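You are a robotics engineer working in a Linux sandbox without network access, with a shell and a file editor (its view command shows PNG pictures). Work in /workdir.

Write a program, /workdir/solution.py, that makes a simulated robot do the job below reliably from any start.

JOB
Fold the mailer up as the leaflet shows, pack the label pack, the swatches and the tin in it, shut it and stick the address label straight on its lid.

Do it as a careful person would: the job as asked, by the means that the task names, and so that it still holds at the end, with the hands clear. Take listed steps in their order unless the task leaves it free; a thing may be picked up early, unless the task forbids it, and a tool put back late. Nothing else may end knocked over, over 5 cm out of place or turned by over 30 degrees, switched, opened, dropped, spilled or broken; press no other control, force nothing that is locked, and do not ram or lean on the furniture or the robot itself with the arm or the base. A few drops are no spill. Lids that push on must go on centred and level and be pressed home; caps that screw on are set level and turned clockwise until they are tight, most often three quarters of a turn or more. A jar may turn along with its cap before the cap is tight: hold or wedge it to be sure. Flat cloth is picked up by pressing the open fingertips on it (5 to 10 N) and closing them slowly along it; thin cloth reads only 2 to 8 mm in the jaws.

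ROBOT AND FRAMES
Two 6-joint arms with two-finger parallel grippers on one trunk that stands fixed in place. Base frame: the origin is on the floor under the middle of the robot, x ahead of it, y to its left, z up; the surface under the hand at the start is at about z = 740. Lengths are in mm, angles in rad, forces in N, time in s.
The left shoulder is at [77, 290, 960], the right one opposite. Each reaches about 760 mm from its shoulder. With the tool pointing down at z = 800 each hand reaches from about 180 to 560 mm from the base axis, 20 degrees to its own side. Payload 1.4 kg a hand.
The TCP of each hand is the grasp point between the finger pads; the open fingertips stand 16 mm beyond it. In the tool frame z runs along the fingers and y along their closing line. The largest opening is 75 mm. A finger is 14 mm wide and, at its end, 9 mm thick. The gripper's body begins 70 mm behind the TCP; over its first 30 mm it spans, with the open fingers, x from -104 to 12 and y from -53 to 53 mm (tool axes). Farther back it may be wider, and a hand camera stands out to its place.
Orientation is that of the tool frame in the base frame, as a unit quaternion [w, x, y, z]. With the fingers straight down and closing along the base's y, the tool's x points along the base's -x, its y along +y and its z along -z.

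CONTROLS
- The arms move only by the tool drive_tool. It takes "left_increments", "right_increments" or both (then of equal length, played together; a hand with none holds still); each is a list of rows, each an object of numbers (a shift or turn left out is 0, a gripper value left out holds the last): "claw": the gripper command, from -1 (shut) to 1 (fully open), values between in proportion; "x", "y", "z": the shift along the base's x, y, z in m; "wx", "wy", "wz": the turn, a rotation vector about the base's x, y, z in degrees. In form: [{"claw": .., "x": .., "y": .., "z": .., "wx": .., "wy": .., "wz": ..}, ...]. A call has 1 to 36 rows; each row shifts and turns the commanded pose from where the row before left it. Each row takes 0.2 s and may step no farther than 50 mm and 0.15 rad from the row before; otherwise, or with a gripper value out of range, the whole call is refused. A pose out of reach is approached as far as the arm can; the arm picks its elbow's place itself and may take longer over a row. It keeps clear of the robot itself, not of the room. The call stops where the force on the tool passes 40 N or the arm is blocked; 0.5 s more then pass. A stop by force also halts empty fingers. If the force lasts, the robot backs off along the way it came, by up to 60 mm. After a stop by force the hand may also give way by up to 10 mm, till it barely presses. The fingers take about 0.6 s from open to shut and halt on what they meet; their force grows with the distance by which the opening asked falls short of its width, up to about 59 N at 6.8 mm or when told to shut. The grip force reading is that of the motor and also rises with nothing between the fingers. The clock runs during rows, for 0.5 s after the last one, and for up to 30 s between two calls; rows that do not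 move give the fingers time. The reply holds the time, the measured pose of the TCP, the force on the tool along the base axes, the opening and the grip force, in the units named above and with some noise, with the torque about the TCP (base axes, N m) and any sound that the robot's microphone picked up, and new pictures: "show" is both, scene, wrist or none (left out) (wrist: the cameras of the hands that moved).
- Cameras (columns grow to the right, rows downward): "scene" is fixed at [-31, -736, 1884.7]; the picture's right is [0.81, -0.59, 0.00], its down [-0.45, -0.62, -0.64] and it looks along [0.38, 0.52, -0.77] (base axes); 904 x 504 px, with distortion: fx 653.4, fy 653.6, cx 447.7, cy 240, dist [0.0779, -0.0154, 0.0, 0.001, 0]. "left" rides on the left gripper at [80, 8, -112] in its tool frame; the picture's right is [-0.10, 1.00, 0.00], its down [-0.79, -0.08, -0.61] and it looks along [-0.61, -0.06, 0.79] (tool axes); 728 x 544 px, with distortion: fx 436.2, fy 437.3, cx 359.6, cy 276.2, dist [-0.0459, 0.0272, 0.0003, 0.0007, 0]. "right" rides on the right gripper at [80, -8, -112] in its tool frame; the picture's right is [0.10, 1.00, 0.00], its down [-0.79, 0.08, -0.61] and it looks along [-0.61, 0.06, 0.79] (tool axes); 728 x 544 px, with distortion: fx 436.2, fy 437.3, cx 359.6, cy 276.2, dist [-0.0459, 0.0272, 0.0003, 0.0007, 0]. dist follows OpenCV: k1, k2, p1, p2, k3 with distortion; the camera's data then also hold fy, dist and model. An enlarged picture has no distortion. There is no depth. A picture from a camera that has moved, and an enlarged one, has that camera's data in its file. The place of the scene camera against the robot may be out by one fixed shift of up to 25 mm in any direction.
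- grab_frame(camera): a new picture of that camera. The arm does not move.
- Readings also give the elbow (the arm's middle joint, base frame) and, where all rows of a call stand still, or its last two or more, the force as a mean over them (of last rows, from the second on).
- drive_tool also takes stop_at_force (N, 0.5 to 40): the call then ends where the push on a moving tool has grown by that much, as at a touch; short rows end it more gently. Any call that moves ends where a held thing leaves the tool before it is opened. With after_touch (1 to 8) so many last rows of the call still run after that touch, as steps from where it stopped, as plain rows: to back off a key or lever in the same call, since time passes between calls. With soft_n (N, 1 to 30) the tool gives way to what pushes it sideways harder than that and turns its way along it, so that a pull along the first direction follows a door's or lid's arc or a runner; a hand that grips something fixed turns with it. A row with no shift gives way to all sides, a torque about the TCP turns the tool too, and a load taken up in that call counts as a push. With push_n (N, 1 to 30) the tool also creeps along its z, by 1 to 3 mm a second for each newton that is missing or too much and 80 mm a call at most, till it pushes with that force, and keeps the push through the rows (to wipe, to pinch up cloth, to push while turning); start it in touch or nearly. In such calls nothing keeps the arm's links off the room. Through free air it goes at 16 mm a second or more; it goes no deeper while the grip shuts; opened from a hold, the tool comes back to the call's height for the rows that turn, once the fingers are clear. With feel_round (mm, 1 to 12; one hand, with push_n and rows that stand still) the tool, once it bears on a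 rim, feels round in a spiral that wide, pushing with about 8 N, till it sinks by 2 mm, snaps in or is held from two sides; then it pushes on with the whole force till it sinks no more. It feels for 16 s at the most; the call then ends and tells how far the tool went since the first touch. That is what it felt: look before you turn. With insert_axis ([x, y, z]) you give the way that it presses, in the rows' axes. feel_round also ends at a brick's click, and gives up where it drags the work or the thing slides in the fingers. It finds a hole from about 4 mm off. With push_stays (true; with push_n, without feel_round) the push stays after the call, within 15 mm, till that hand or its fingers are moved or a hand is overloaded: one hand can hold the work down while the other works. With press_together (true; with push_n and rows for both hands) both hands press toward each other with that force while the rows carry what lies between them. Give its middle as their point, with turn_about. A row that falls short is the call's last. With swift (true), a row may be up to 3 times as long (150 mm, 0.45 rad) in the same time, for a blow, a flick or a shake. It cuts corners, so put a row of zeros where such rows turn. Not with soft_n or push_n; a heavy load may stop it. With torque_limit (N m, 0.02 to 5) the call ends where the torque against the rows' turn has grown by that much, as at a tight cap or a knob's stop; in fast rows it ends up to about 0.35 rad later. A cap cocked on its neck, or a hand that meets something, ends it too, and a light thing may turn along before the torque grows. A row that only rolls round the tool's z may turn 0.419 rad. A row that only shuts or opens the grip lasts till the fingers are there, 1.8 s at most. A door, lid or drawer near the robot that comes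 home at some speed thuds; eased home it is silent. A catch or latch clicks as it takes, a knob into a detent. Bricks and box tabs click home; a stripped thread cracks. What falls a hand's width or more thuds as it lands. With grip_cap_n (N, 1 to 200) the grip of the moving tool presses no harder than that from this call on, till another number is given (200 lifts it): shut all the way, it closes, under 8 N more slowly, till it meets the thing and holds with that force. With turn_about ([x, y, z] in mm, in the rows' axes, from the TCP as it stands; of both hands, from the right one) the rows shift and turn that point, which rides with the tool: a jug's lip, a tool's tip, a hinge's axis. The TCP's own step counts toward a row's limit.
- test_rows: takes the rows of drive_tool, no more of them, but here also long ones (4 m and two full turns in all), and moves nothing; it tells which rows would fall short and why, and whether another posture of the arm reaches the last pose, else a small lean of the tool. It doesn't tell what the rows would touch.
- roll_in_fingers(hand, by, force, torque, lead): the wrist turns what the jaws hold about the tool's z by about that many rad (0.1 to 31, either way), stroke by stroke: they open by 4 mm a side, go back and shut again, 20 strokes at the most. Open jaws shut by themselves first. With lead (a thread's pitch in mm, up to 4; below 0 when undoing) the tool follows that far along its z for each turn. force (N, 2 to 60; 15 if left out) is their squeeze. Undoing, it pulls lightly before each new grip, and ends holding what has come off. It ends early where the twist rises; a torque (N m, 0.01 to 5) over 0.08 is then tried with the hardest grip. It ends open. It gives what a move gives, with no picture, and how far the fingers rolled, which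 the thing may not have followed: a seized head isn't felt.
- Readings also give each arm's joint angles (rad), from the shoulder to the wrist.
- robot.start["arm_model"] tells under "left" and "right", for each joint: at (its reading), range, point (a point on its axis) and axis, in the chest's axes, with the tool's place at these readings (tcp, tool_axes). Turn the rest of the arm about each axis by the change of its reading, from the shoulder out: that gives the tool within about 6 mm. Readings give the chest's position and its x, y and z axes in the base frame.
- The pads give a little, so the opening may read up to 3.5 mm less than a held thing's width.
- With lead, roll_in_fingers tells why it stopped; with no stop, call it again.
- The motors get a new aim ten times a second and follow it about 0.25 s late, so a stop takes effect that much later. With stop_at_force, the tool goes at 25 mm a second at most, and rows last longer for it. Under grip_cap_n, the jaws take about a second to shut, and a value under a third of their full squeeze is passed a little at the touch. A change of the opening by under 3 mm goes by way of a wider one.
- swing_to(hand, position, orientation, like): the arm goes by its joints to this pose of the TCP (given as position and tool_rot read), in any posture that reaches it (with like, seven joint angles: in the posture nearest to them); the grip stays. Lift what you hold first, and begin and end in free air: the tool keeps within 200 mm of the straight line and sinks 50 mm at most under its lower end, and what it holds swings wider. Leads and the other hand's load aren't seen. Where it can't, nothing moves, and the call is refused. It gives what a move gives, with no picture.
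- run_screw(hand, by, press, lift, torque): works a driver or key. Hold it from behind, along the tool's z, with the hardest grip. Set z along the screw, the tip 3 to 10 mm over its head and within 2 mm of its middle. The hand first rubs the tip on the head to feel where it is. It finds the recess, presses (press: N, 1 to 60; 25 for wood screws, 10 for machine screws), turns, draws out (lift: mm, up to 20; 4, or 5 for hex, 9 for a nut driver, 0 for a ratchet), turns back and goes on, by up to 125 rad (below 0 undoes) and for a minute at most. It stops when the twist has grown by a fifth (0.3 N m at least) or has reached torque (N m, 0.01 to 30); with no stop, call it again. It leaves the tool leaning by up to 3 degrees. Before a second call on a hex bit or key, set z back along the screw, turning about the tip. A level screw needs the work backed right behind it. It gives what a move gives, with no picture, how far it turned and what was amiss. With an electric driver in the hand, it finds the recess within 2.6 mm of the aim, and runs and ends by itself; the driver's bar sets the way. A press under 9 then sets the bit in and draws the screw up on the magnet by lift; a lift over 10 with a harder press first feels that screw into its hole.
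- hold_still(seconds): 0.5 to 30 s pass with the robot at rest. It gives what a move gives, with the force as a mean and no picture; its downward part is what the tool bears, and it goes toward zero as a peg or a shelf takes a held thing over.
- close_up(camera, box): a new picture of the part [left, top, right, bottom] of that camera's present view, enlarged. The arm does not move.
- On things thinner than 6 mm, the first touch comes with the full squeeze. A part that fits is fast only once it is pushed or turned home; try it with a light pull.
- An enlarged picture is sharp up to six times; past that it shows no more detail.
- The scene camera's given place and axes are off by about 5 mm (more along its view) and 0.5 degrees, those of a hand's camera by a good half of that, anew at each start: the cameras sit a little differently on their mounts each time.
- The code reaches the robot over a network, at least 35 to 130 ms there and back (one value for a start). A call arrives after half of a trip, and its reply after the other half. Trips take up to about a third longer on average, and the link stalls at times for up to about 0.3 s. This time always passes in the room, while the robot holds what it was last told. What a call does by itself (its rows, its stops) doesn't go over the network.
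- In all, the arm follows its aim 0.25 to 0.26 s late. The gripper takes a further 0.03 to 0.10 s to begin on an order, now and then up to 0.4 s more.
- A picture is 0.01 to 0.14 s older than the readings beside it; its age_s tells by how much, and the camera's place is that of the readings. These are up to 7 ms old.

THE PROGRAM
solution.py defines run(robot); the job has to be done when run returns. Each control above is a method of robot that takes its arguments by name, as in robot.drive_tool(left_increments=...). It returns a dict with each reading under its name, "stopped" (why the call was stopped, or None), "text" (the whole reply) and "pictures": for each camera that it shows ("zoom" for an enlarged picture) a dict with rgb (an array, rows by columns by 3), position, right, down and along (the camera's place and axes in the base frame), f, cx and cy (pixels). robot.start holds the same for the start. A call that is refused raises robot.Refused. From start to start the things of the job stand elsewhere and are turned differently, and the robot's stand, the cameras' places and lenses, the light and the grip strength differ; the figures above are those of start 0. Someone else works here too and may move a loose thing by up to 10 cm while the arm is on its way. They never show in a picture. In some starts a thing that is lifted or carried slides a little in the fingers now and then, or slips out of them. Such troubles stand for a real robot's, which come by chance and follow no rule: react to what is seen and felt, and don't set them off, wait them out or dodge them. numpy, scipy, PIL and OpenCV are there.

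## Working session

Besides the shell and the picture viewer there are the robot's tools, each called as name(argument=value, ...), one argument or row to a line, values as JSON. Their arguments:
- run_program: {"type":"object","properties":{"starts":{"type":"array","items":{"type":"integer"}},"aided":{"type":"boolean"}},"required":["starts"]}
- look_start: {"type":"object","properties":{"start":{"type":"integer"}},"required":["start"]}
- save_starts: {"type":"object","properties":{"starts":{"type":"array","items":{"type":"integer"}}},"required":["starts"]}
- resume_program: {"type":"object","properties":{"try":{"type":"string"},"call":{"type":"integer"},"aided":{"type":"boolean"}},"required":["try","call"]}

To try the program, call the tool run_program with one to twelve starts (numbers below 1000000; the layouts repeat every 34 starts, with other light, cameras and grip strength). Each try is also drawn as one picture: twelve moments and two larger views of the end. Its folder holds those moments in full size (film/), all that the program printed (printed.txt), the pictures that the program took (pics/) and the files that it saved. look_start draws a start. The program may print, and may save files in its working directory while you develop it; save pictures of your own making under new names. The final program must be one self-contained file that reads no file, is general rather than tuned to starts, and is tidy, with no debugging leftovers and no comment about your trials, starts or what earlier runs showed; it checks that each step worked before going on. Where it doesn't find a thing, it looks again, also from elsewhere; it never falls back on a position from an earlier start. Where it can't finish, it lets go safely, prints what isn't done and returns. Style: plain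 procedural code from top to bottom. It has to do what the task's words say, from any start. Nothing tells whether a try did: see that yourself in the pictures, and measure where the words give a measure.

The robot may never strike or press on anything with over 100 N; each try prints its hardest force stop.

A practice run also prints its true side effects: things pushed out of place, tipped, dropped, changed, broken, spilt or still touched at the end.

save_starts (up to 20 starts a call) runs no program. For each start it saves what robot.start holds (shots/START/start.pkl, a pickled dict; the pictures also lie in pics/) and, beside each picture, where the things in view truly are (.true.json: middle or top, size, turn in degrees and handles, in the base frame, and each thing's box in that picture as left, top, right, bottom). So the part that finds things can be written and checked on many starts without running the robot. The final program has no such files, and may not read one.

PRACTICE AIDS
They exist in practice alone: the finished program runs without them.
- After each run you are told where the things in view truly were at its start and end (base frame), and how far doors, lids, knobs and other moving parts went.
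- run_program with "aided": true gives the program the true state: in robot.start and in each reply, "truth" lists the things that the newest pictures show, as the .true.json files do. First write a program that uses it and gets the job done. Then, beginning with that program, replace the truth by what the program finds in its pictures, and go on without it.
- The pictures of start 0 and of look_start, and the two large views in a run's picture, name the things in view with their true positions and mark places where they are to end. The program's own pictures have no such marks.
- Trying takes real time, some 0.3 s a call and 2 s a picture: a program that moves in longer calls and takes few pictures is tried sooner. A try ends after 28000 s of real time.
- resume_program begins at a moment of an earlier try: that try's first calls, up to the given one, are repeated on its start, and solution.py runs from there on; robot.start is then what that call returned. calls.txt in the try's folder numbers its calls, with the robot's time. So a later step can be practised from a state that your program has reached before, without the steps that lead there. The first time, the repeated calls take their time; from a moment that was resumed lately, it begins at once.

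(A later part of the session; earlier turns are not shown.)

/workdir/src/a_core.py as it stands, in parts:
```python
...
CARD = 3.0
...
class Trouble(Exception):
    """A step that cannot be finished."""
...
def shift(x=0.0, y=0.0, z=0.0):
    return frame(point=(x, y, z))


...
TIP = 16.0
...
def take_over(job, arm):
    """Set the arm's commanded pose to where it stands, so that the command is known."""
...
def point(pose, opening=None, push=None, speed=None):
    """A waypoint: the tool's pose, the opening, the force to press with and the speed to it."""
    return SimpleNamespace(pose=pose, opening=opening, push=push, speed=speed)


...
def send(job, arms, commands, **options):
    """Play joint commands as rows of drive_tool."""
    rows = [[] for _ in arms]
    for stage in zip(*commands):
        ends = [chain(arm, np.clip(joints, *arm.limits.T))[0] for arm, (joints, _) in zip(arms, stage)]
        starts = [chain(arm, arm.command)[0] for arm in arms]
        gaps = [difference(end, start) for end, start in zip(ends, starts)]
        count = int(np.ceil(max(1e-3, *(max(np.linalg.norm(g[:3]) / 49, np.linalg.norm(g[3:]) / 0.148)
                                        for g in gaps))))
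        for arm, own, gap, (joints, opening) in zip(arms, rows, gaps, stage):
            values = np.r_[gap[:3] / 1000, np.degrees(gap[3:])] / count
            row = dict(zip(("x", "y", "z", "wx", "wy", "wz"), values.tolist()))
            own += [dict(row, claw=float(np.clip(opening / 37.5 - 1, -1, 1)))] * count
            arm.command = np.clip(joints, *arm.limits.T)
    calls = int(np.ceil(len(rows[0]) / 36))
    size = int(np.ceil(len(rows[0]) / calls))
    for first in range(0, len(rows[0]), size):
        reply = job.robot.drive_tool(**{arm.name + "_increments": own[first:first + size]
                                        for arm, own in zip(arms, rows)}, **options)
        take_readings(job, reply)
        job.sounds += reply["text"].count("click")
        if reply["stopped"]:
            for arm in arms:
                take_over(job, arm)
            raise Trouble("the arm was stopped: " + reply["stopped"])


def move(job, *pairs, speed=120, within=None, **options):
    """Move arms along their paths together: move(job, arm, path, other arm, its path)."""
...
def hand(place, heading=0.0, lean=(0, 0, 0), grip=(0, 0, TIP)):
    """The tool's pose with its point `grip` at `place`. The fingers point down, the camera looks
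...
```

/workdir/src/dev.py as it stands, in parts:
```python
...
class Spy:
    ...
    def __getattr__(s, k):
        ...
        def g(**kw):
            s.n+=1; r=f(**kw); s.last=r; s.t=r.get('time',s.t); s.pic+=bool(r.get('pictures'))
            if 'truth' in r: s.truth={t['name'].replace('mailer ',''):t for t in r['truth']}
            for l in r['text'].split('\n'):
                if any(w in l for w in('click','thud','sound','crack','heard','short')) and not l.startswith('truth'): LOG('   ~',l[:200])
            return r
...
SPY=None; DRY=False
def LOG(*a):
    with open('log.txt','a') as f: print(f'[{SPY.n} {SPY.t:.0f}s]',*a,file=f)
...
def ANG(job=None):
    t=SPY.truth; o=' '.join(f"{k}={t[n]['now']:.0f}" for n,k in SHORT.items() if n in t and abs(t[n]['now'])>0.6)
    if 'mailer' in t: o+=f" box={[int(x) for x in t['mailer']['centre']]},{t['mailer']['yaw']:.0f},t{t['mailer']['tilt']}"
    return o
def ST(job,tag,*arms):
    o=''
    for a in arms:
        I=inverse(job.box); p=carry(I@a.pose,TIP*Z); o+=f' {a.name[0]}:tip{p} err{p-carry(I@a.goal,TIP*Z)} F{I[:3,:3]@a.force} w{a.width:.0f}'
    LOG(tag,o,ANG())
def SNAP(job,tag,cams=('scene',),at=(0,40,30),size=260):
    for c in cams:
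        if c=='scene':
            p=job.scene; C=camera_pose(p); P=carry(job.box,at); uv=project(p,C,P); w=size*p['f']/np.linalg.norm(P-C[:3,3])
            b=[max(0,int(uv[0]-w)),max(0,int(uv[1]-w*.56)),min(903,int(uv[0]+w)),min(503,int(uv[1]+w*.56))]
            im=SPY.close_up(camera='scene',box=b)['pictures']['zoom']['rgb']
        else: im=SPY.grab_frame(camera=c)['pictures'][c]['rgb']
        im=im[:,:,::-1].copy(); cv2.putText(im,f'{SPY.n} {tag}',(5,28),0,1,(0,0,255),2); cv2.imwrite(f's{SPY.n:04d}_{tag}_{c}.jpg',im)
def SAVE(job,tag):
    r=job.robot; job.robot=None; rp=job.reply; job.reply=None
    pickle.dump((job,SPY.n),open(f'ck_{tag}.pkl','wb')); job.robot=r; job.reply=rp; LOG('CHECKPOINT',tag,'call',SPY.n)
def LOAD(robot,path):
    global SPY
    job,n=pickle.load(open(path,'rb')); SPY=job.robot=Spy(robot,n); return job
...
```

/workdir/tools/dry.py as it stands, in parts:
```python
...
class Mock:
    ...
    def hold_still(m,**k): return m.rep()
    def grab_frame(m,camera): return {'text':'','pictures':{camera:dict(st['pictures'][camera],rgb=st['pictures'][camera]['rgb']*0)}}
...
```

```bash
cd /workdir; cat tools/dry.py; cat tools/sheet.py; cat mk last; cat runs/014_start7/log.txt; ls runs/014_start7 runs/004_start7; python3 -c "
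import json
d=json.load(open('shots/7/pics/000_scene.true.json'))
print(json.dumps(d)[:5000])"
```

```text
"""Kinematic dry run of solution.py: reach, joint limits, table and hand-hand clearance."""
import sys,pickle,json,os,copy,numpy as np
from scipy.spatial import cKDTree
s=int(sys.argv[1]) if len(sys.argv)>1 else 7
G={'__name__':'sol'};exec(compile(open('/workdir/solution.py').read(),'solution.py','exec'),G);globals().update({k:v for k,v in G.items() if not k.startswith('__')})
st=pickle.load(open(f'/workdir/shots/{s}/start.pkl','rb'))
st['truth']=json.load(open(f'/workdir/shots/{s}/pics/000_scene.true.json'))['things']
def cloud(a,q,w):
    T,ax,pt=chain(a,q);P=[]
    for b in gripper_blocks(w):
        for i in range(len(b)):
            for j in range(i): P.append(np.linspace(b[i],b[j],7))
    P=[np.c_[carry(T,np.vstack(P)),np.zeros(sum(map(len,P)))]]
    def cap(p,q,r): P.append(np.c_[np.linspace(p,q,10),np.full(10,r)])
    cap(carry(T,[-44,0,-110]),carry(T,[-44,0,-175]),30);cap(carry(T,[0,0,-120]),carry(T,[80,0,-120]),8);cap(carry(T,[82,0,-120]),carry(T,[83,0,-120]),20)
    wc=carry(T,[-44,0,-167]);o=unit(np.cross(ax[3],unit(pt[3]-wc)));o*=np.sign(o@(pt[4]-wc))
    cap(wc,wc+o*62,35);cap(wc,pt[3],38);cap(pt[3],pt[2]+Z*40,40);cap(pt[2],pt[1],42)
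    return np.vstack(P)
class Mock:
    class Refused(Exception): pass
    def __init__(m):
        m.start=st;m.a={h:make_arm(st,h) for h in HANDS};m.q={h:m.a[h].zero.copy() for h in HANDS};m.c={h:m.a[h].zero.copy() for h in HANDS};m.T={h:m.a[h].tool.copy() for h in HANDS};m.w={h:75. for h in HANDS};m.t=0;m.n=0;m.hist=[]
    def rep(m,**k):
        r={'stopped':None,'text':'','time':m.t,'pictures':{}}
        for h in HANDS:
            T=chain(m.a[h],m.q[h])[0];x,y,z,w=Rotation.from_matrix(T[:3,:3]).as_quat()
            r.update({h+'_position':list(T[:3,3]),h+'_tool_rot':[w,x,y,z],h+'_joint angles':list(np.insert(m.q[h],2,0)),h+'_width':m.w[h],h+'_wrist_force':[0,0,0],h+'_grasp_force':0})
        r.update(k);return r
    def sync(m):
        job=G.get('DRYJOB')
        if job:
            for a in job.arms: m.q[a.name]=a.joints.copy();m.c[a.name]=a.command.copy();m.T[a.name]=chain(a,a.command)[0];m.w[a.name]=a.opening
            G['DRYJOB']=None
    def swing_to(m,hand,position,orientation): m.sync();m.T[hand]=chain(m.a[hand],m.q[hand])[0];return m.rep()
    def drive_tool(m,**k):
        m.sync();n=len(k.get('left_increments') or k.get('right_increments'));dm=999;zm=999;lim=''
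        for i in range(n):
            for h in HANDS:
                if h+'_increments' in k:
                    r=k[h+'_increments'][i];T=m.T[h];m.T[h]=T=frame(rotation(np.radians([r['wx'],r['wy'],r['wz']]))@T[:3,:3],T[:3,3]+1000*np.array([r['x'],r['y'],r['z']]));m.w[h]=(r['claw']+1)*37.5
                    m.c[h],e=solve(m.a[h],T,m.c[h]);m.q[h]=np.clip(m.q[h],m.c[h]-FRICTION[1],m.c[h]+FRICTION[0])
                    mg=np.minimum(m.c[h]-m.a[h].limits[:,0],m.a[h].limits[:,1]-m.c[h]);mg[2]-=0.35
                    if mg.min()<0.08: lim=f' LIMIT {h} j{mg.argmin()+1} {mg.min():.2f}'
            m.t+=.2
            if i%2==0 or i==n-1:
                A,B=[cloud(m.a[h],m.q[h],m.w[h]) for h in HANDS]
                A2,B2=A[::3],B[::3];d=(np.linalg.norm(A2[:,None,:3]-B2[None,:,:3],axis=2)-A2[:,None,3]-B2[None,:,3]).min();dm=min(dm,d)
                for h,C in zip(HANDS,(A,B)):
                    body=np.linalg.norm(C[:,:3]-chain(m.a[h],m.q[h])[0][:3,3],axis=1)>50
                    zm=min(zm,(C[body,2]-C[body,3]).min()-740)
                    pl=((C[:,0]-C[:,3]<140)&(C[:,2]-C[:,3]<905)&(C[:,2]+C[:,3]>850))[:-10]
                    if pl.any(): lim+=' PLATE'
        m.t+=.6
        if dm<20 or zm<8 or lim: G['LOG'](f'   !! hands {dm:.0f} table {zm:.0f}{lim[:40]}')
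        return m.rep()
    def hold_still(m,**k): return m.rep()
    def grab_frame(m,camera): return {'text':'','pictures':{camera:dict(st['pictures'][camera],rgb=st['pictures'][camera]['rgb']*0)}}
    def close_up(m,camera,box): return {'text':'','pictures':{'zoom':dict(st['pictures'][camera],rgb=st['pictures'][camera]['rgb']*0)}}
os.makedirs('/tmp/dry',exist_ok=True);os.chdir('/tmp/dry');os.system('rm -f /tmp/dry/*')
_L=G['LOAD']
def L2(robot,path):
    job=_L(robot,path);G['DRYJOB']=job;robot.a={a.name:a for a in job.arms};robot.sync();return job
G['LOAD']=L2;G['DRY']=True
m=Mock()
try: G['run'](m)
finally:
    os.system("grep -B1 '!!' log.txt | cut -c1-90 | tail -30; tail -1 log.txt | cut -c1-100");print('time',m.t)
import sys,glob,cv2,numpy as np,os
d=os.environ.get('D') or sorted(glob.glob('/workdir/runs/*/'))[-1]
pats=sys.argv[2:] or ['s0*.jpg','s1*.jpg'];cols=int(sys.argv[1]) if len(sys.argv)>1 else 3
fs=sorted(set(f for p in pats for f in glob.glob(os.path.join(d,p))));W=int(os.environ.get('W',1500))//cols;H=int(W*.66)
def fit(i):
    s=min(W/i.shape[1],H/i.shape[0]);i=cv2.resize(i,None,fx=s,fy=s,interpolation=cv2.INTER_AREA)[:H,:W];o=np.zeros((H,W,3),np.uint8);o[:i.shape[0],:i.shape[1]]=i;return o
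ims=[fit(cv2.imread(f)) for f in fs]
while len(ims)%cols: ims.append(ims[0]*0)
cv2.imwrite('/workdir/v/a.png',np.vstack([np.hstack(ims[i:i+cols]) for i in range(0,len(ims),cols)]));print(len(fs))
#!/bin/bash
cd /workdir/src; cat [a-w]_*.py dev.py $1 > ../solution.py; python3 -m py_compile ../solution.py
#!/bin/bash
ls -d /workdir/runs/*/ | sort | tail -1
[31 61s] hold  r:tip[59.9 14.1  6.7] err[-0.1 -5.9  0.7] F[ 1.1 -0.3 11.5] w0 l:tip[ -49.1 -112.1   11.9] err[ 0.9  1.  -0.2] F[0.5 0.1 0.5] w30  box=[362, -96, 741],-94,t0
[32 62s] down  l:tip[ -50.7 -113.1    4.1] err[-0.7  0.1  3. ] F[-0.5 -0.8  6.4] w30  box=[362, -96, 741],-94,t0
[33 64s]    ~ left hand out of reach, approached as far as the arm can: row 4 (row 4: the arm would meet the other arm; short by 3.0 mm and 0.0 rad)
[33 64s] pre  l:tip[ -53.5 -105.1    3.5] err[-3.5 -8.   1.4] F[-2.4 -2.3  1. ] w30  box=[363, -96, 741],-94,t0
[35 65s]    ~ left hand out of reach, approached as far as the arm can: row 1 (row 1: the arm would meet the other arm; short by 20.0 mm and 0.035 rad)
[35 65s] 3  l:tip[ -54.3 -105.5    2.1] err[-4.3 -8.4 -4.8] F[-2.1 -3.   1. ] w30  box=[363, -96, 741],-94,t0
[36 66s] 8  l:tip[ -54.4 -105.5    2.2] err[-4.4 -8.9 -9.3] F[-2.2 -3.   0.7] w30  box=[363, -96, 741],-94,t0
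[37 67s] 15  l:tip[ -54.7 -105.4    2.3] err[ -4.7 -10.  -15.5] F[-3.1 -2.7  0.6] w30  box=[363, -96, 741],-94,t0
[39 69s] 25  l:tip[ -54.9 -105.1    2.4] err[ -4.9 -12.9 -24.1] F[-3.  -2.1 -0.2] w30  box=[363, -96, 741],-94,t0
[40 70s] 35  l:tip[ -55.1 -104.9    2.4] err[ -5.1 -17.3 -32. ] F[-2.9 -2.9  1.5] w30  box=[363, -96, 741],-94,t0
[41 72s] 45  l:tip[ -55.3 -104.3    2.5] err[ -5.3 -22.7 -39. ] F[-3.  -1.9  0.7] w30  box=[363, -96, 741],-94,t0
[42 72s] CHECKPOINT up call 42
[43 73s] -85  l:tip[ -55.  -103.8    2.2] err[ -5.  -33.6 -37.8] F[-1.9 -4.5 10.6] w30  box=[363, -96, 741],-94,t0
[44 74s]    ~ left hand out of reach, approached as far as the arm can: row 2 (row 2: the arm would meet the other arm; short by 3.0 mm and 0.0 rad)
[44 74s] -75  l:tip[ -55.  -103.6    2.1] err[ -5.  -43.5 -38. ] F[-1.8 -4.8 10.1] w30  box=[363, -96, 741],-94,t0
[45 75s]    ~ left hand out of reach, approached as far as the arm can: row 1 (row 1: the arm would meet the other arm; short by 4.0 mm and 0.0 rad)
[45 75s] -62  l:tip[ -54.9 -103.7    2.1] err[ -4.9 -56.5 -38. ] F[-2.  -5.5  9.9] w30  box=[363, -96, 741],-94,t0
[48 77s]    ~ left hand out of reach, approached as far as the arm can: row 4 (row 4: the arm would meet the robot's body; short by 3.0 mm and 0.0 rad)
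[48 77s] rel  l:tip[ -54.8 -107.3    3.9] err[ -4.8   7.8 -36.2] F[2.  1.8 8.4] w30  box=[363, -96, 741],-94,t0
[49 82s] rel5  l:tip[ -54.8 -107.3    3.9] err[ -4.8   7.8 -36.2] F[2.  1.8 8.4] w30  box=[363, -96, 741],-94,t0
runs/004_start7:
calls.txt
cu.pkl
film
film.png
pics
printed.txt
solution.py

runs/014_start7:
calls.txt
ck_up.pkl
film
film.png
log.txt
pics
printed.txt
rec.pkl
s0034_pushed_left.jpg
s0038_15_left.jpg
s0042_45_left.jpg
s0046_up_left.jpg
s0047_up_scene.jpg
s0050_rel_left.jpg
solution.py
{"time_s": 0.0, "things": [{"name": "mailer", "centre": [362.0, -96.0, 741.0], "size": [196.0, 118.0, 3.0], "yaw": -94.0, "tilt": 0, "foot_top_z": [740.0, 743.0], "box": [373, 194, 486, 267]}, {"name": "label pack", "centre": [389.0, 230.0, 748.0], "size": [80.0, 45.0, 16.0], "yaw": -74.0, "tilt": 0, "foot_top_z": [740.0, 756.0], "box": [233, 196, 279, 224]}, {"name": "mailer inside", "top": [366.0, -96.0, 743.0], "size": [152.0, 91.0], "yaw": -94.0}, {"name": "address label", "centre": [540.0, -438.0, 815.0], "size": [60.0, 105.0, 0.0], "yaw": -63.0, "tilt": 0, "foot_top_z": [814.0, 816.0], "box": [595, 103, 653, 163]}, {"name": "mailer left front ear", "centre": [282.0, 31.0, 741.0], "handles": [[287.0, 52.0, 741.0]], "moves": "turns", "axis": [1.0, -0.07, 0.0], "pivot": [278.0, 5.0, 741.0], "now": -0.0, "shut_open": [90.0, 0.0], "box": [341, 253, 375, 287]}, {"name": "mailer right outer wall", "centre": [353.0, -226.0, 741.0], "moves": "turns", "axis": [-1.0, 0.07, 0.0], "pivot": [355.0, -194.0, 741.0], "now": -0.0, "shut_open": [90.0, 0.0], "box": [479, 206, 520, 271]}, {"name": "mailer right wall top", "centre": [351.0, -260.0, 741.0], "moves": "turns", "axis": [-1.0, 0.07, 0.0], "pivot": [351.0, -257.0, 741.0], "now": 0.0, "shut_open": [90.0, 0.0], "box": [514,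 211, 523, 270]}, {"name": "mailer right front ear", "centre": [265.0, -210.0, 741.0], "handles": [[267.0, -231.0, 741.0]], "moves": "turns", "axis": [-1.0, 0.07, 0.0], "pivot": [265.0, -184.0, 741.0], "now": -0.0, "shut_open": [90.0, 0.0], "box": [474, 268, 507, 300]}, {"name": "mailer left outer wall", "centre": [372.0, 34.0, 741.0], "moves": "turns", "axis": [1.0, -0.07, 0.0], "pivot": [369.0, 2.0, 741.0], "now": -0.0, "shut_open": [90.0, 0.0], "box": [338, 193, 382, 255]}, {"name": "mailer right back ear", "centre": [443.0, -223.0, 741.0], "handles": [[437.0, -243.0, 741.0]], "moves": "turns", "axis": [-1.0, 0.07, 0.0], "pivot": [447.0, -197.0, 741.0], "now": 0.0, "shut_open": [90.0, 0.0], "box": [484, 186, 511, 208]}, {"name": "mailer left wall top", "centre": [374.0, 69.0, 741.0], "moves": "turns", "axis": [1.0, -0.07, 0.0], "pivot": [374.0, 65.0, 741.0], "now": 0.0, "shut_open": [90.0, 0.0], "box": [336, 228, 343, 249]}, {"name": "mailer right inner wall", "centre": [348.0, -295.0, 741.0], "handles": [[347.0, -318.0, 741.0]], "moves": "turns", "axis": [-1.0, 0.07, 0.0], "pivot": [351.0, -264.0, 741.0], "now": 0.0, "shut_open": [90.0, 0.0], "box": [517, 212, 536, 271]}, {"name": "mailer left inner wall", "centre": [377.0, 103.0, 741.0], "handles": [[378.0, 126.0, 741.0]], "moves": "turns", "axis": [1.0, -0.07, 0.0], "pivot": [374.0, 72.0, 741.0], "now": 0.0, "shut_open": [90.0, 0.0], "box": [312, 228, 339, 249]}, {"name": "mailer front wall", "centre": [272.0, -89.0, 741.0], "moves": "turns", "axis": [0.07, 1.0, 0.0], "pivot": [304.0, -92.0, 741.0], "now": 0.0, "shut_open": [90.0, 0.0], "box": [369, 255, 478, 300]}, {"name": "mailer back wall", "centre": [453.0, -102.0, 741.0], "moves": "turns", "axis": [-0.07, -1.0, 0.0], "pivot": [421.0, -100.0, 741.0], "now": -0.0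, "shut_open": [90.0, 0.0], "box": [384, 164, 487, 206]}, {"name": "mailer left back ear", "centre": [460.0, 19.0, 741.0], "handles": [[458.0, 40.0, 741.0]], "moves": "turns", "axis": [1.0, -0.07, 0.0], "pivot": [460.0, -8.0, 741.0], "now": 0.0, "shut_open": [90.0, 0.0], "box": [370, 165, 389, 194]}]}
```

View /workdir/start0/pics/000_scene.png

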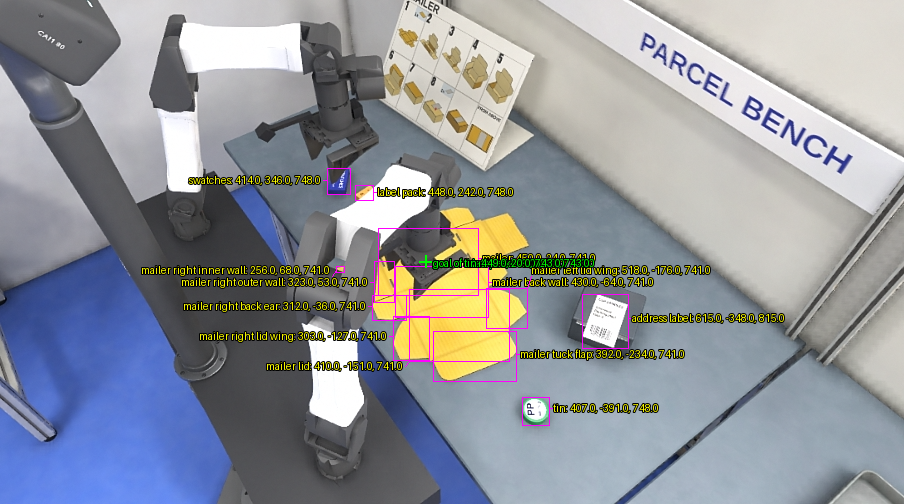

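```bash
cd /workdir; ls runs/003_start3 runs/003_start3/pics runs/004_start7/pics v | head -80
```

```text
runs/003_start3:
calls.txt
cu0_zoom.png
cu1_zoom.png
cu2_zoom.png
cu3_zoom.png
cu4_zoom.png
cu5_zoom.png
cu6_zoom.png
cu7_zoom.png
film
film.png
pics
printed.txt
solution.py

runs/003_start3/pics:
000_left.json
000_left.png
000_right.json
000_right.png
000_scene.json
000_scene.png
001_zoom.json
001_zoom.png
002_zoom.json
002_zoom.png
003_zoom.json
003_zoom.png
004_zoom.json
004_zoom.png
005_zoom.json
005_zoom.png
006_zoom.json
006_zoom.png
007_zoom.json
007_zoom.png
008_zoom.json
008_zoom.png

runs/004_start7/pics:
000_left.json
000_left.png
000_right.json
000_right.png
000_scene.json
000_scene.png
001_zoom.json
001_zoom.png
002_zoom.json
002_zoom.png
003_zoom.json
003_zoom.png
004_zoom.json
004_zoom.png
005_zoom.json
005_zoom.png
006_zoom.json
006_zoom.png
007_zoom.json
007_zoom.png
008_zoom.json
008_zoom.png
009_zoom.json
009_zoom.png

v:
a.png
b.png
rect.png
res.pkl
sc0.png
sc12.png
sc18.png
sc24.png
sc30.png
sc6.png
```

```bash
cd /workdir; D=runs/004_start7/pics W=1600 python3 tools/sheet.py 3 '*zoom.png'
```

```text
9
```

View /workdir/v/a.png

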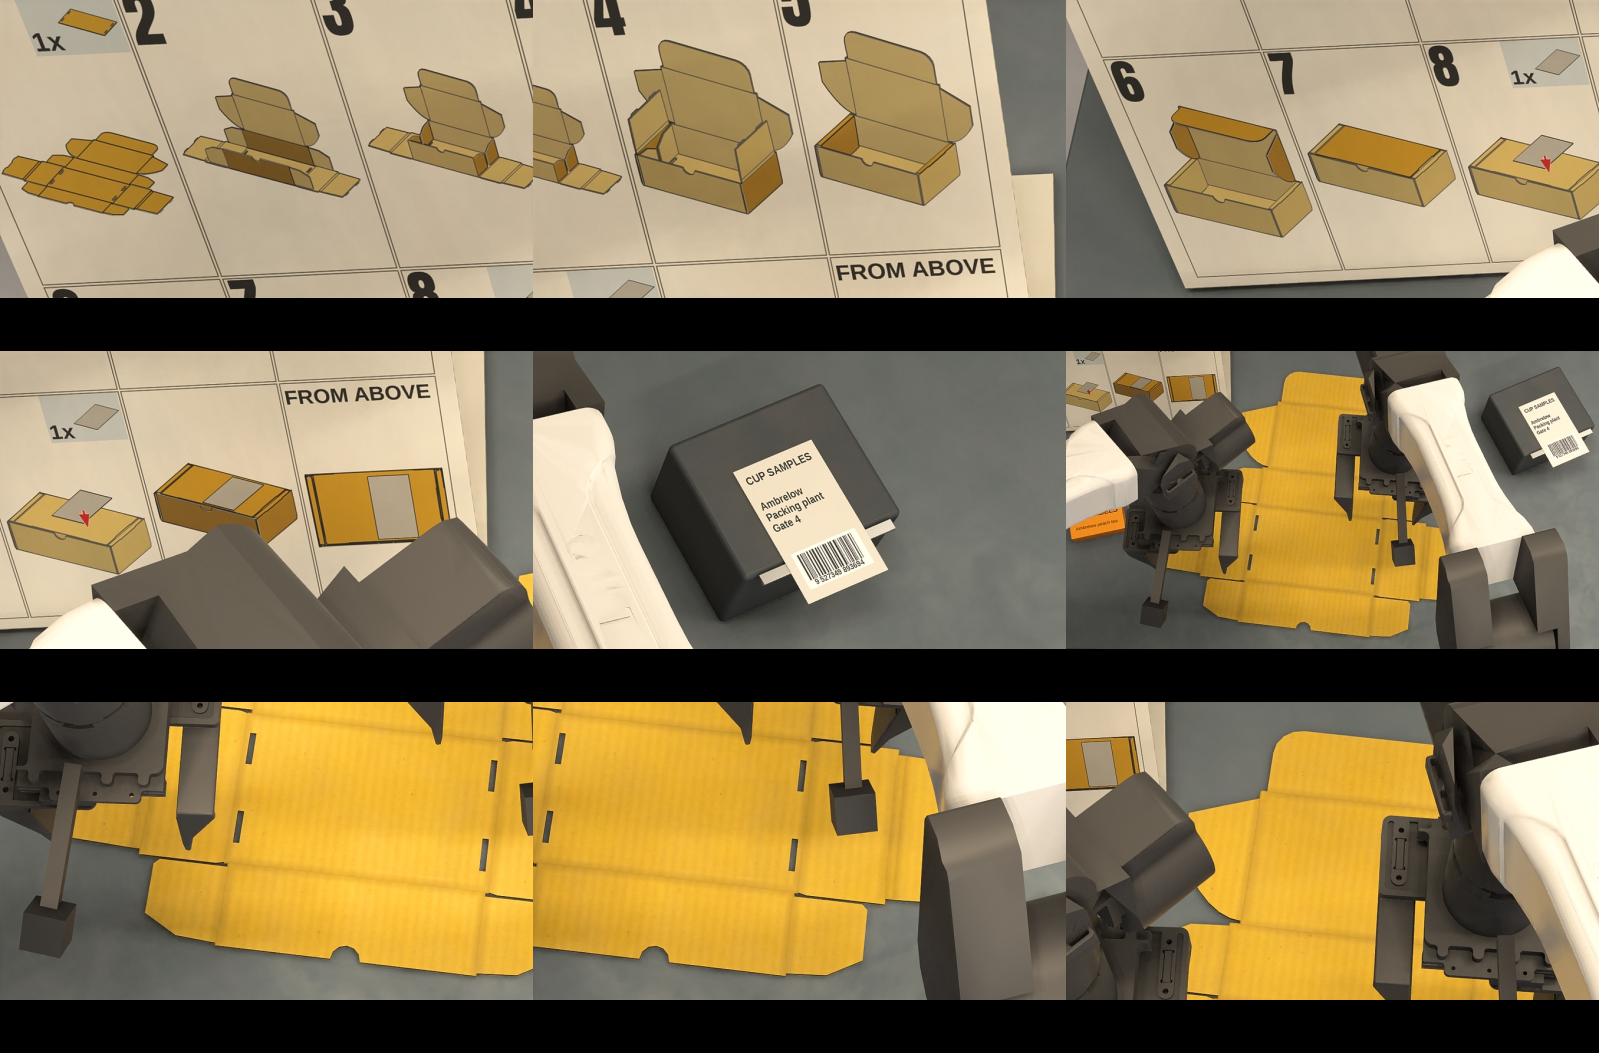

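```bash
cd /workdir; python3 - <<'E'
p='src/a_core.py';s=open(p).read()
s=s.replace('''        if reply["stopped"]:
            for arm in arms:
                take_over(job, arm)
            raise Trouble("the arm was stopped: " + reply["stopped"])''','''        if reply["stopped"] or "out of reach" in reply["text"]:
            for arm in arms:
                take_over(job, arm)
            raise Trouble("the arm was stopped: " + (reply["stopped"] or "it could not go on"))''')
open(p,'w').write(s)
E
cat > src/x4.py <<'E'
def run(robot):
    job=LOAD(robot,'/workdir/runs/010_start7/ck_cal.pkl'); L,R=job.arms
    SPY.grab_frame(camera='scene')
    B=job.box
    g=hand((70,35,CARD+3),90,(15,0,0))
    F=lambda v,z,a=8:B@hand((-65,v,z),0,(-10,-a,0),(0,-15,TIP))
    move(job,R,[point(shift(z=30)@B@g,0),point(shift(z=3)@B@g,speed=60),point(B@g,push=(0,0,-6),speed=20)],L,[point(F(-128,40),30),point(F(-128,10),speed=40)]); ST(job,'hold',R,L)
    move(job,L,F(-128,0),speed=15); ST(job,'down',L)
    move(job,L,F(-112,1),speed=20); ST(job,'pre',L); SNAP(job,'pushed',['left'])
    def arc(a,r): return (-59-r*np.cos(np.radians(a)),2+r*np.sin(np.radians(a)))
    for a in(3,8,15,25,35,45):
        move(job,L,F(*arc(a,53)),speed=15); ST(job,a,L)
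        if a in(8,15,45): SNAP(job,a,['left']); LOG(ANG())
    SAVE(job,'up')
    for v,z in((-85,38),(-62,38),(-40,38),(-15,25)):
        move(job,L,F(v,z),speed=30); SNAP(job,v,['left']); ST(job,v,L)
        move(job,L,F(-125,z),speed=60); ST(job,'rel',L)
        SPY.hold_still(seconds=3); SNAP(job,'rel',['left']);ST(job,'rel3',L)
E
./mk x4.py; python3 tools/dry.py 7
```

```text
[63 35s] rel3  l:tip[ -65.2 -110.1   27.1] err[ 0. -0. -0.] F[0. 0. 0.] w30 
time 34.799999999999976
```

resume_program(
  try="runs/010_start7",
  call=29,
  aided=true,
)

```text
start 7: the program ran to its end; ended at 108 s after 34 calls; force stops 0; side effects: sample box is still touched; picture: runs/015_start7/film.png
truly, at the start (base frame, mm): mailer middle [362.0, -96.0, 741.0], turned -94.0 degrees; label pack middle [389.0, 230.0, 748.0], turned -74.0 degrees; mailer inside top [366.0, -96.0, 743.0], turned -94.0 degrees; address label middle [540.0, -438.0, 815.0], turned -63.0 degrees; mailer left front ear middle [282.0, 31.0, 741.0], turned to -0.0 degrees (shut 90.0, open 0.0); mailer right outer wall middle [353.0, -226.0, 741.0], turned to -0.0 degrees (shut 90.0, open 0.0); mailer right wall top middle [351.0, -260.0, 741.0], turned to 0.0 degrees (shut 90.0, open 0.0); mailer right front ear middle [265.0, -210.0, 741.0], turned to -0.0 degrees (shut 90.0, open 0.0); mailer left outer wall middle [372.0, 34.0, 741.0], turned to -0.0 degrees (shut 90.0, open 0.0); mailer right back ear middle [443.0, -223.0, 741.0], turned to 0.0 degrees (shut 90.0, open 0.0); mailer left wall top middle [374.0, 69.0, 741.0], turned to 0.0 degrees (shut 90.0, open 0.0); mailer right inner wall middle [348.0, -295.0, 741.0], turned to 0.0 degrees (shut 90.0, open 0.0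); mailer left inner wall middle [377.0, 103.0, 741.0], turned to 0.0 degrees (shut 90.0, open 0.0); mailer front wall middle [272.0, -89.0, 741.0], turned to 0.0 degrees (shut 90.0, open 0.0); mailer back wall middle [453.0, -102.0, 741.0], turned to -0.0 degrees (shut 90.0, open 0.0); mailer left back ear middle [460.0, 19.0, 741.0], turned to 0.0 degrees (shut 90.0, open 0.0)
truly, at the end (base frame, mm): mailer middle [362.0, -96.0, 741.0], turned -94.0 degrees; label pack middle [389.0, 230.0, 748.0], turned -74.0 degrees; mailer inside top [366.0, -96.0, 743.0], turned -94.0 degrees; swatches middle [363.0, 394.0, 748.0], turned -22.0 degrees; tin middle [265.0, -374.0, 748.0], turned 79.0 degrees; address label middle [540.0, -438.0, 815.0], turned -63.0 degrees; mailer right outer wall middle [353.0, -225.0, 741.0], turned to 0.0 degrees (shut 90.0, open 0.0); mailer left front ear middle [282.0, 32.0, 742.0], turned to -0.0 degrees (shut 90.0, open 0.0); mailer right back ear middle [443.0, -223.0, 742.0], turned to 0.0 degrees (shut 90.0, open 0.0); mailer front wall middle [272.0, -89.0, 742.0], turned to 0.0 degrees (shut 90.0, open 0.0); mailer right wall top middle [351.0, -260.0, 742.0], turned to -0.0 degrees (shut 90.0, open 0.0); mailer back wall middle [453.0, -102.0, 741.0], turned to 0.0 degrees (shut 90.0, open 0.0); mailer right front ear middle [265.0, -210.0, 742.0], turned to 0.0 degrees (shut 90.0, open 0.0); mailer right inner wall middle [348.0, -294.0, 742.0], turned to -0.0 degrees (shut 90.0, open 0.0); mailer left outer wall middle [372.0, 34.0, 742.0], turned to -0.0 degrees (shut 90.0, open 0.0); mailer left wall top middle [374.0, 69.0, 742.0], turned to -0.0 degrees (shut 90.0, open 0.0)
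truly, parts that move: mailer left front ear turns from 90 (shut) to 0 (open) degrees: -0 at the start, -0 to -0 on the way, -0 at the end; mailer right outer wall turns from 90 (shut) to 0 (open) degrees: -0 at the start, -0 to -0 on the way, 0 at the end; mailer right wall top turns from 90 (shut) to 0 (open) degrees: 0 at the start, 0 to 0 on the way, -0 at the end; mailer right front ear turns from 90 (shut) to 0 (open) degrees: -0 at the start, -0 to -0 on the way, 0 at the end; mailer left outer wall turns from 90 (shut) to 0 (open) degrees: -0 at the start, -0 to -0 on the way, -0 at the end; mailer right back ear turns from 90 (shut) to 0 (open) degrees: 0 at the start, 0 to 0 on the way, 0 at the end; mailer left wall top turns from 90 (shut) to 0 (open) degrees: 0 at the start, 0 to 0 on the way, -0 at the end; mailer right inner wall turns from 90 (shut) to 0 (open) degrees: 0 at the start, 0 to 0 on the way, -0 at the end
```

```bash
cd /workdir; cat $(./last)log.txt; W=1350 python3 tools/sheet.py 3 's003[0-9]*' 's004[0-5]*'
```

```text
[31 61s] hold  r:tip[69.8 31.5  6.3] err[-0.2 -3.5  0.3] F[ 1.4  2.  12.1] w0 l:tip[ -66.9 -112.1   10.9] err[-1.7  1.  -1.2] F[0.2 0.3 0.5] w30  box=[362, -96, 741],-94,t0
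[32 62s] down  l:tip[ -67.2 -112.3    5. ] err[-2.1  0.8  2.9] F[-1.2 -0.9  6.4] w30  box=[362, -96, 741],-94,t0
[33 64s] pre  l:tip[ -68.  -108.2    3.6] err[ -2.8 -11.    0.5] F[-2.  -3.6  2.1] w30  box=[362, -96, 741],-94,t0
[35 65s] 3  l:tip[ -68.7 -104.7    3.8] err[-3.5 -7.6 -3.1] F[ 0.1 -1.1 -2.1] w30  box=[362, -96, 741],-94,t0
[36 66s] 8  l:tip[ -64.4 -102.     8.5] err[ 0.8 -5.3 -3. ] F[-0.5 -0.8 -1.6] w30  box=[362, -96, 741],-94,t0
[37 66s]  box=[362, -96, 741],-94,t0
[38 67s] 15  l:tip[ -64.  -100.1   15. ] err[ 1.2 -4.8 -2.8] F[ 0.  -0.5 -2.2] w30  box=[362, -96, 741],-94,t0
[39 67s]  box=[362, -96, 741],-94,t0
[40 69s] 25  l:tip[-63.1 -97.7  23.6] err[ 2.1 -5.5 -2.9] F[-0.   0.1 -1.2] w30  box=[362, -96, 741],-94,t0
[41 70s] 35  l:tip[-63.5 -91.8  31.2] err[ 1.7 -4.2 -3.2] F[-0.2 -0.  -1.5] w30  box=[362, -96, 741],-94,t0
[42 72s] 45  l:tip[-64.7 -85.4  37.1] err[ 0.5 -3.7 -4.5] F[ 0.4 -0.4 -1.5] w30  box=[362, -96, 741],-94,t0
[43 72s]  box=[362, -96, 741],-94,t0
[43 72s] CHECKPOINT up call 43
[45 73s] -85  l:tip[-63.9 -73.2  38.4] err[ 1.3 -3.  -1.7] F[-2.5 -1.5  0.4] w30  box=[362, -96, 741],-94,t0
[46 74s] rel  l:tip[ -67.9 -110.6   37.3] err[-2.7 -0.4 -2.8] F[ 1.1  2.2 -1. ] w30  box=[362, -96, 741],-94,t0
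[48 78s] rel3  l:tip[ -67.9 -110.6   37.3] err[-2.7 -0.4 -2.8] F[ 1.1  2.2 -1. ] w30  box=[362, -96, 741],-94,t0
[50 81s] -62  l:tip[-66.  -47.7  40.1] err[-0.8 -0.6  0. ] F[-3.1 -2.4  1. ] w30  box=[362, -96, 741],-94,t0
[51 83s] rel  l:tip[ -67.8 -110.6   37.7] err[-2.6 -0.5 -2.3] F[ 2.1  1.2 -0.3] w30  box=[362, -96, 741],-94,t0
[53 87s] rel3  l:tip[ -67.8 -110.6   37.7] err[-2.6 -0.5 -2.3] F[ 2.1  1.2 -0.3] w30  box=[362, -96, 741],-94,t0
[55 90s] -40  l:tip[-65.5 -26.7  39.7] err[-0.3 -1.6 -0.4] F[-1.9 -3.5  0.5] w30  box=[362, -96, 741],-94,t0
[56 93s] rel  l:tip[ -67.8 -112.3   37.6] err[-2.6 -2.2 -2.5] F[ 1.5  1.5 -1.2] w30  box=[362, -96, 741],-94,t0
[58 97s] rel3  l:tip[ -67.8 -112.3   37.6] err[-2.6 -2.2 -2.5] F[ 1.5  1.5 -1.2] w30  box=[362, -96, 741],-94,t0
[60 101s] -15  l:tip[-63.   -0.8  29.8] err[ 2.2 -0.7  2.8] F[-2.7 -3.   0.8] w30  box=[362, -96, 741],-94,t0
[61 104s] rel  l:tip[ -67.  -110.3   25.2] err[-1.8 -0.1 -1.9] F[ 2.5  2.  -0.6] w30  box=[362, -96, 741],-94,t0
[63 108s] rel3  l:tip[ -67.  -110.3   25.2] err[-1.8 -0.1 -1.9] F[ 2.5  2.  -0.6] w30  box=[362, -96, 741],-94,t0
5
```

View /workdir/v/a.png

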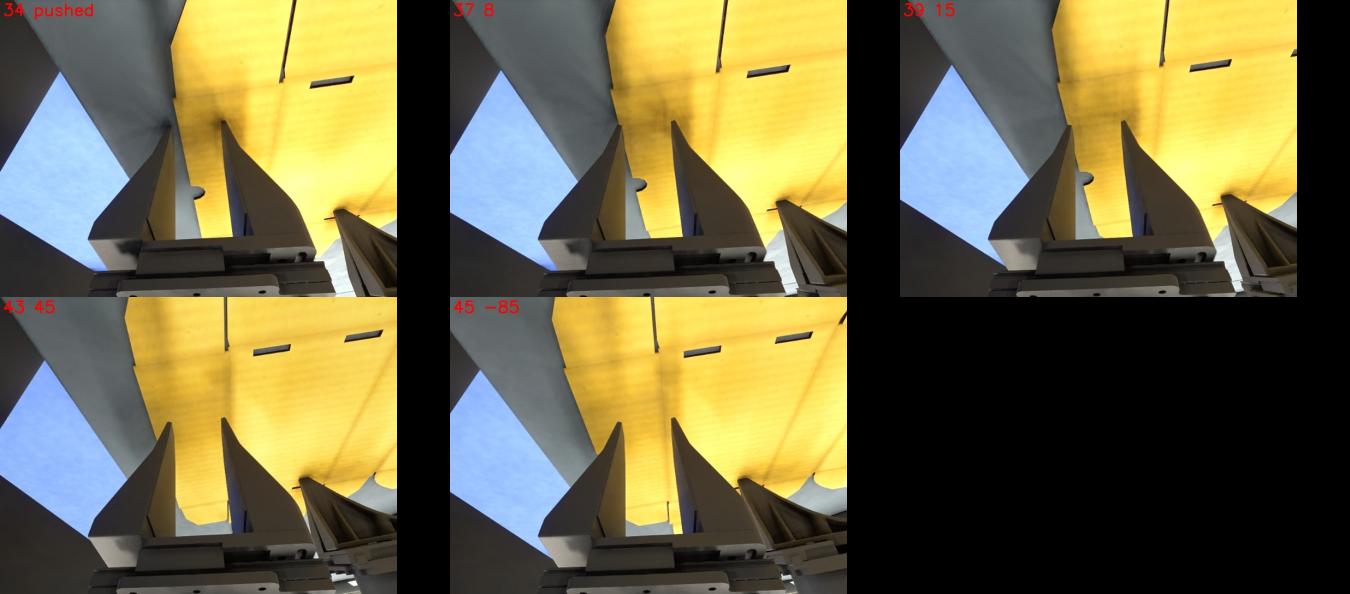

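```bash
cd /workdir; cat > src/x4.py <<'E'
def run(robot):
    job=LOAD(robot,'/workdir/runs/010_start7/ck_cal.pkl'); L,R=job.arms
    SPY.grab_frame(camera='scene')
    B=job.box; V=B[:3,1]
    g=hand((70,35,CARD+3),90,(15,0,0))
    F=lambda v,z,a=3:B@hand((-65,v,z),0,(0,-a,0),(0,-15,TIP))
    move(job,R,[point(shift(z=30)@B@g,0),point(shift(z=3)@B@g,speed=60),point(B@g,push=(0,0,-8),speed=20)],L,[point(F(-126,40),30),point(F(-126,10),speed=40)]); ST(job,'hold',R,L)
    move(job,L,F(-126,0),speed=15); ST(job,'down',L)
    move(job,L,point(F(-121,0),push=V*3),speed=10); ST(job,'pre',L); SNAP(job,'pushed',['left'])
    move(job,L,point(F(-121,0),push=V*6),speed=10); ST(job,'pre',L); SNAP(job,'pushed',['left'])
    def arc(a,r): return (-59-r*np.cos(np.radians(a)),1+r*np.sin(np.radians(a)))
    for a in(2,5,8,15,25,35):
        move(job,L,point(F(*arc(a,62)),push=6*(V*np.cos(np.radians(a))-Z*np.sin(np.radians(a)))),speed=15); 
        if a in(5,15,35): SNAP(job,a,['left']); 
        ST(job,a,L)
    SAVE(job,'up')
    for v,z in((-85,30),(-62,38),(-40,38),(-15,25)):
        move(job,L,F(v,z),speed=30); SNAP(job,v,['left']); ST(job,v,L)
        move(job,L,F(-125,z),speed=60); SNAP(job,'rel',['left']);ST(job,'rel',L)
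        SPY.hold_still(seconds=3); SNAP(job,'rel',['left']);ST(job,'rel3',L)
E
python3 - <<'E'
p='/workdir/src/dev.py';s=open(p).read()
s=s.replace("if 'truth' in r: s.truth={t['name'].replace('mailer ',''):t for t in r['truth']}","if r.get('truth') and r.get('pictures'): s.truth={t['name'].replace('mailer ',''):t for t in r['truth']}; s.fresh=True")
s=s.replace("    LOG(tag,o,ANG())","    LOG(tag,o,ANG() if getattr(SPY,'fresh',0) is True else ''); SPY.fresh=False")
s=s.replace("s.pic=0","s.pic=0; s.fresh=False")
open(p,'w').write(s)
E
./mk x4.py; python3 tools/dry.py 7
```

```text
[63 29s] rel3  l:tip[ -64.4 -111.    38.6] err[ 0.6 -1.  -0.2] F[0. 0. 0.] w30 
[64 29s]    !! hands 4 table 23
[65 33s] -15  l:tip[-65.   -0.   25.8] err[-0.  0. -0.] F[0. 0. 0.] w30 
[66 33s]    !! hands 6 table 23
[69 36s] rel3  l:tip[ -64.2 -111.3   25.5] err[ 0.8 -1.3 -0.2] F[0. 0. 0.] w30 
time 35.59999999999999
```

resume_program(
  try="runs/010_start7",
  call=29,
  aided=true,
)

```text
start 7: the program crashed; ended at 93 s after 30 calls; force stops 0; side effects: sample box is still touched; picture: runs/016_start7/film.png
truly, at the start (base frame, mm): mailer middle [362.0, -96.0, 741.0], turned -94.0 degrees; label pack middle [389.0, 230.0, 748.0], turned -74.0 degrees; mailer inside top [366.0, -96.0, 743.0], turned -94.0 degrees; address label middle [540.0, -438.0, 815.0], turned -63.0 degrees; mailer left front ear middle [282.0, 31.0, 741.0], turned to -0.0 degrees (shut 90.0, open 0.0); mailer right outer wall middle [353.0, -226.0, 741.0], turned to -0.0 degrees (shut 90.0, open 0.0); mailer right wall top middle [351.0, -260.0, 741.0], turned to 0.0 degrees (shut 90.0, open 0.0); mailer right front ear middle [265.0, -210.0, 741.0], turned to -0.0 degrees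 (shut 90.0, open 0.0); mailer left outer wall middle [372.0, 34.0, 741.0], turned to -0.0 degrees (shut 90.0, open 0.0); mailer right back ear middle [443.0, -223.0, 741.0], turned to 0.0 degrees (shut 90.0, open 0.0); mailer left wall top middle [374.0, 69.0, 741.0], turned to 0.0 degrees (shut 90.0, open 0.0); mailer right inner wall middle [348.0, -295.0, 741.0], turned to 0.0 degrees (shut 90.0, open 0.0); mailer left inner wall middle [377.0, 103.0, 741.0], turned to 0.0 degrees (shut 90.0, open 0.0); mailer front wall middle [272.0, -89.0, 741.0], turned to 0.0 degrees (shut 90.0, open 0.0); mailer back wall middle [453.0, -102.0, 741.0], turned to -0.0 degrees (shut 90.0, open 0.0); mailer left back ear middle [460.0, 19.0, 741.0], turned to 0.0 degrees (shut 90.0, open 0.0)
truly, at the end (base frame, mm): mailer middle [369.0, -93.0, 741.0], turned -98.0 degrees; label pack middle [389.0, 230.0, 748.0], turned -74.0 degrees; mailer inside top [373.0, -94.0, 743.0], turned -98.0 degrees; swatches middle [363.0, 394.0, 748.0], turned -22.0 degrees; tin middle [265.0, -374.0, 748.0], turned 79.0 degrees; address label middle [540.0, -438.0, 815.0], turned -63.0 degrees; mailer right outer wall middle [351.0, -222.0, 741.0], turned to 0.0 degrees (shut 90.0, open 0.0); mailer right back ear middle [441.0, -225.0, 741.0], turned to 0.0 degrees (shut 90.0, open 0.0); mailer front wall middle [279.0, -81.0, 742.0], turned to 0.0 degrees (shut 90.0, open 0.0); mailer left front ear middle [296.0, 39.0, 742.0], turned to 0.0 degrees (shut 90.0, open 0.0); mailer right wall top middle [347.0, -257.0, 742.0], turned to -0.0 degrees (shut 90.0, open 0.0); mailer left outer wall middle [386.0, 36.0, 742.0], turned to 0.0 degrees (shut 90.0, open 0.0); mailer back wall middle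 [459.0, -105.0, 741.0], turned to 0.0 degrees (shut 90.0, open 0.0); mailer right front ear middle [264.0, -201.0, 742.0], turned to 0.0 degrees (shut 90.0, open 0.0); mailer right inner wall middle [342.0, -291.0, 742.0], turned to -0.0 degrees (shut 90.0, open 0.0); mailer left inner wall middle [395.0, 104.0, 742.0], turned to 0.0 degrees (shut 90.0, open 0.0)
truly, parts that move: mailer left front ear turns from 90 (shut) to 0 (open) degrees: -0 at the start, -0 to -0 on the way, 0 at the end; mailer right outer wall turns from 90 (shut) to 0 (open) degrees: -0 at the start, -0 to -0 on the way, 0 at the end; mailer right wall top turns from 90 (shut) to 0 (open) degrees: 0 at the start, 0 to 0 on the way, -0 at the end; mailer right front ear turns from 90 (shut) to 0 (open) degrees: -0 at the start, -0 to -0 on the way, 0 at the end; mailer left outer wall turns from 90 (shut) to 0 (open) degrees: -0 at the start, -0 to 0.1 on the way, 0 at the end; mailer right back ear turns from 90 (shut) to 0 (open) degrees: 0 at the start, 0 to 0 on the way, 0 at the end; mailer left wall top turns from 90 (shut) to 0 (open) degrees: 0 at the start, 0 to 0 on the way, 0 at the end; mailer right inner wall turns from 90 (shut) to 0 (open) degrees: 0 at the start, 0 to 0 on the way, -0 at the end
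Traceback (most recent call last):
  File "solution.py", line 570, in run
    move(job,L,F(v,z),speed=30); SNAP(job,v,['left']); ST(job,v,L)
    ~~~~^^^^^^^^^^^^^^^^^^^^^^^
  File "solution.py", line 263, in move
    send(job, arms, [joint_commands(arm, own) for arm, own in zip(arms, steps)], **options)
    ~~~~^^^^^^^^^^^^^^^^^^^^^^^^^^^^^^^^^^^^^^^^^^^^^^^^^^^^^^^^^^^^^^^^^^^^^^^^^^^^^^^^^^^
  File "solution.py", line 255, in send
    raise Trouble("the arm was stopped: " + (reply["stopped"] or "it could not go on"))
<run_path>.Trouble: the arm was stopped: it could not go on
```

```bash
cd /workdir; cat $(./last)log.txt; W=1350 python3 tools/sheet.py 3 's003[0-9]*' 's004[0-8]*'
```

```text
[31 61s] hold  r:tip[70.2 30.6  6.2] err[ 0.2 -4.4  0.2] F[ 1.5  0.8 10.9] w0 l:tip[ -66.1 -110.3   10. ] err[-1.1  0.7 -0.8] F[0.4 0.1 0.4] w30  box=[362, -96, 741],-94,t0
[32 62s] down  l:tip[ -65.8 -109.4    2.8] err[-0.8  1.6  2. ] F[-0.5 -0.3  2.3] w30 
[33 63s] pre  l:tip[-67.4 -99.7   3.2] err[-2.4  6.3  2.4] F[-3.3 -5.   0.9] w31 
[35 64s] pre  l:tip[-67.3 -87.7   6.2] err[-2.3 18.4  5.5] F[-3.  -2.5  0.6] w30  box=[365, -95, 741],-96,t0
[37 66s] 2  l:tip[-64.4 -72.1   9.5] err[ 0.6 33.9  5.5] F[ 0.1 -1.  -1.3] w30  box=[369, -93, 741],-98,t0
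[39 67s] 5  l:tip[-62.9 -71.2  12.5] err[ 2.1 34.6  5.3] F[ 1.  -0.2 -2. ] w30  box=[369, -93, 741],-98,t0
[40 68s] 8  l:tip[-61.5 -70.5  15.3] err[ 3.5 35.   4.9] F[ 1.2  1.3 -1.4] w30 
[42 69s] 15  l:tip[-62.8 -70.9  17.9] err[ 2.2 33.   0.1] F[-0.6 -0.  -1.6] w30  box=[369, -93, 741],-98,t0
[43 71s] 25  l:tip[-64.6 -69.1  25.2] err[ 0.4 31.1 -2.8] F[ 0.7 -0.7  0. ] w30 
[45 72s] 35  l:tip[-62.7 -65.9  35.4] err[ 2.3 28.9 -2. ] F[-0.8 -0.3 -0.4] w30  box=[369, -93, 741],-98,t0
[45 72s] CHECKPOINT up call 45
[47 74s] -85  l:tip[-66.6 -68.9  32.6] err[-1.6  1.2  1.8] F[-2.6 -3.2  0.5] w30  box=[369, -93, 741],-98,t0
[49 76s] rel  l:tip[ -67.4 -111.1   27.6] err[-2.4 -1.  -3.2] F[ 2.3  0.9 -1.5] w30  box=[369, -93, 741],-98,t0
[51 79s] rel3  l:tip[ -67.4 -111.1   27.6] err[-2.4 -1.  -3.2] F[ 2.3  0.9 -1.5] w30  box=[369, -93, 741],-98,t0
[53 82s] -62  l:tip[-64.1 -48.3  39.6] err[ 0.9 -1.3  0.8] F[-2.8 -2.1 -0.7] w30  box=[369, -93, 741],-98,t0
[55 84s] rel  l:tip[ -65.1 -112.3   35.7] err[-0.1 -2.3 -3. ] F[ 2.8  1.6 -1.1] w30  box=[369, -93, 741],-98,t0
[57 88s] rel3  l:tip[ -65.1 -112.3   35.7] err[-0.1 -2.3 -3. ] F[ 2.8  1.6 -1.1] w30  box=[369, -93, 741],-98,t0
[58 92s]    ~ left hand out of reach, approached as far as the arm can: row 15 (row 15: the arm would meet the other arm; short by 5.0 mm and 0.0 rad)
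6
```

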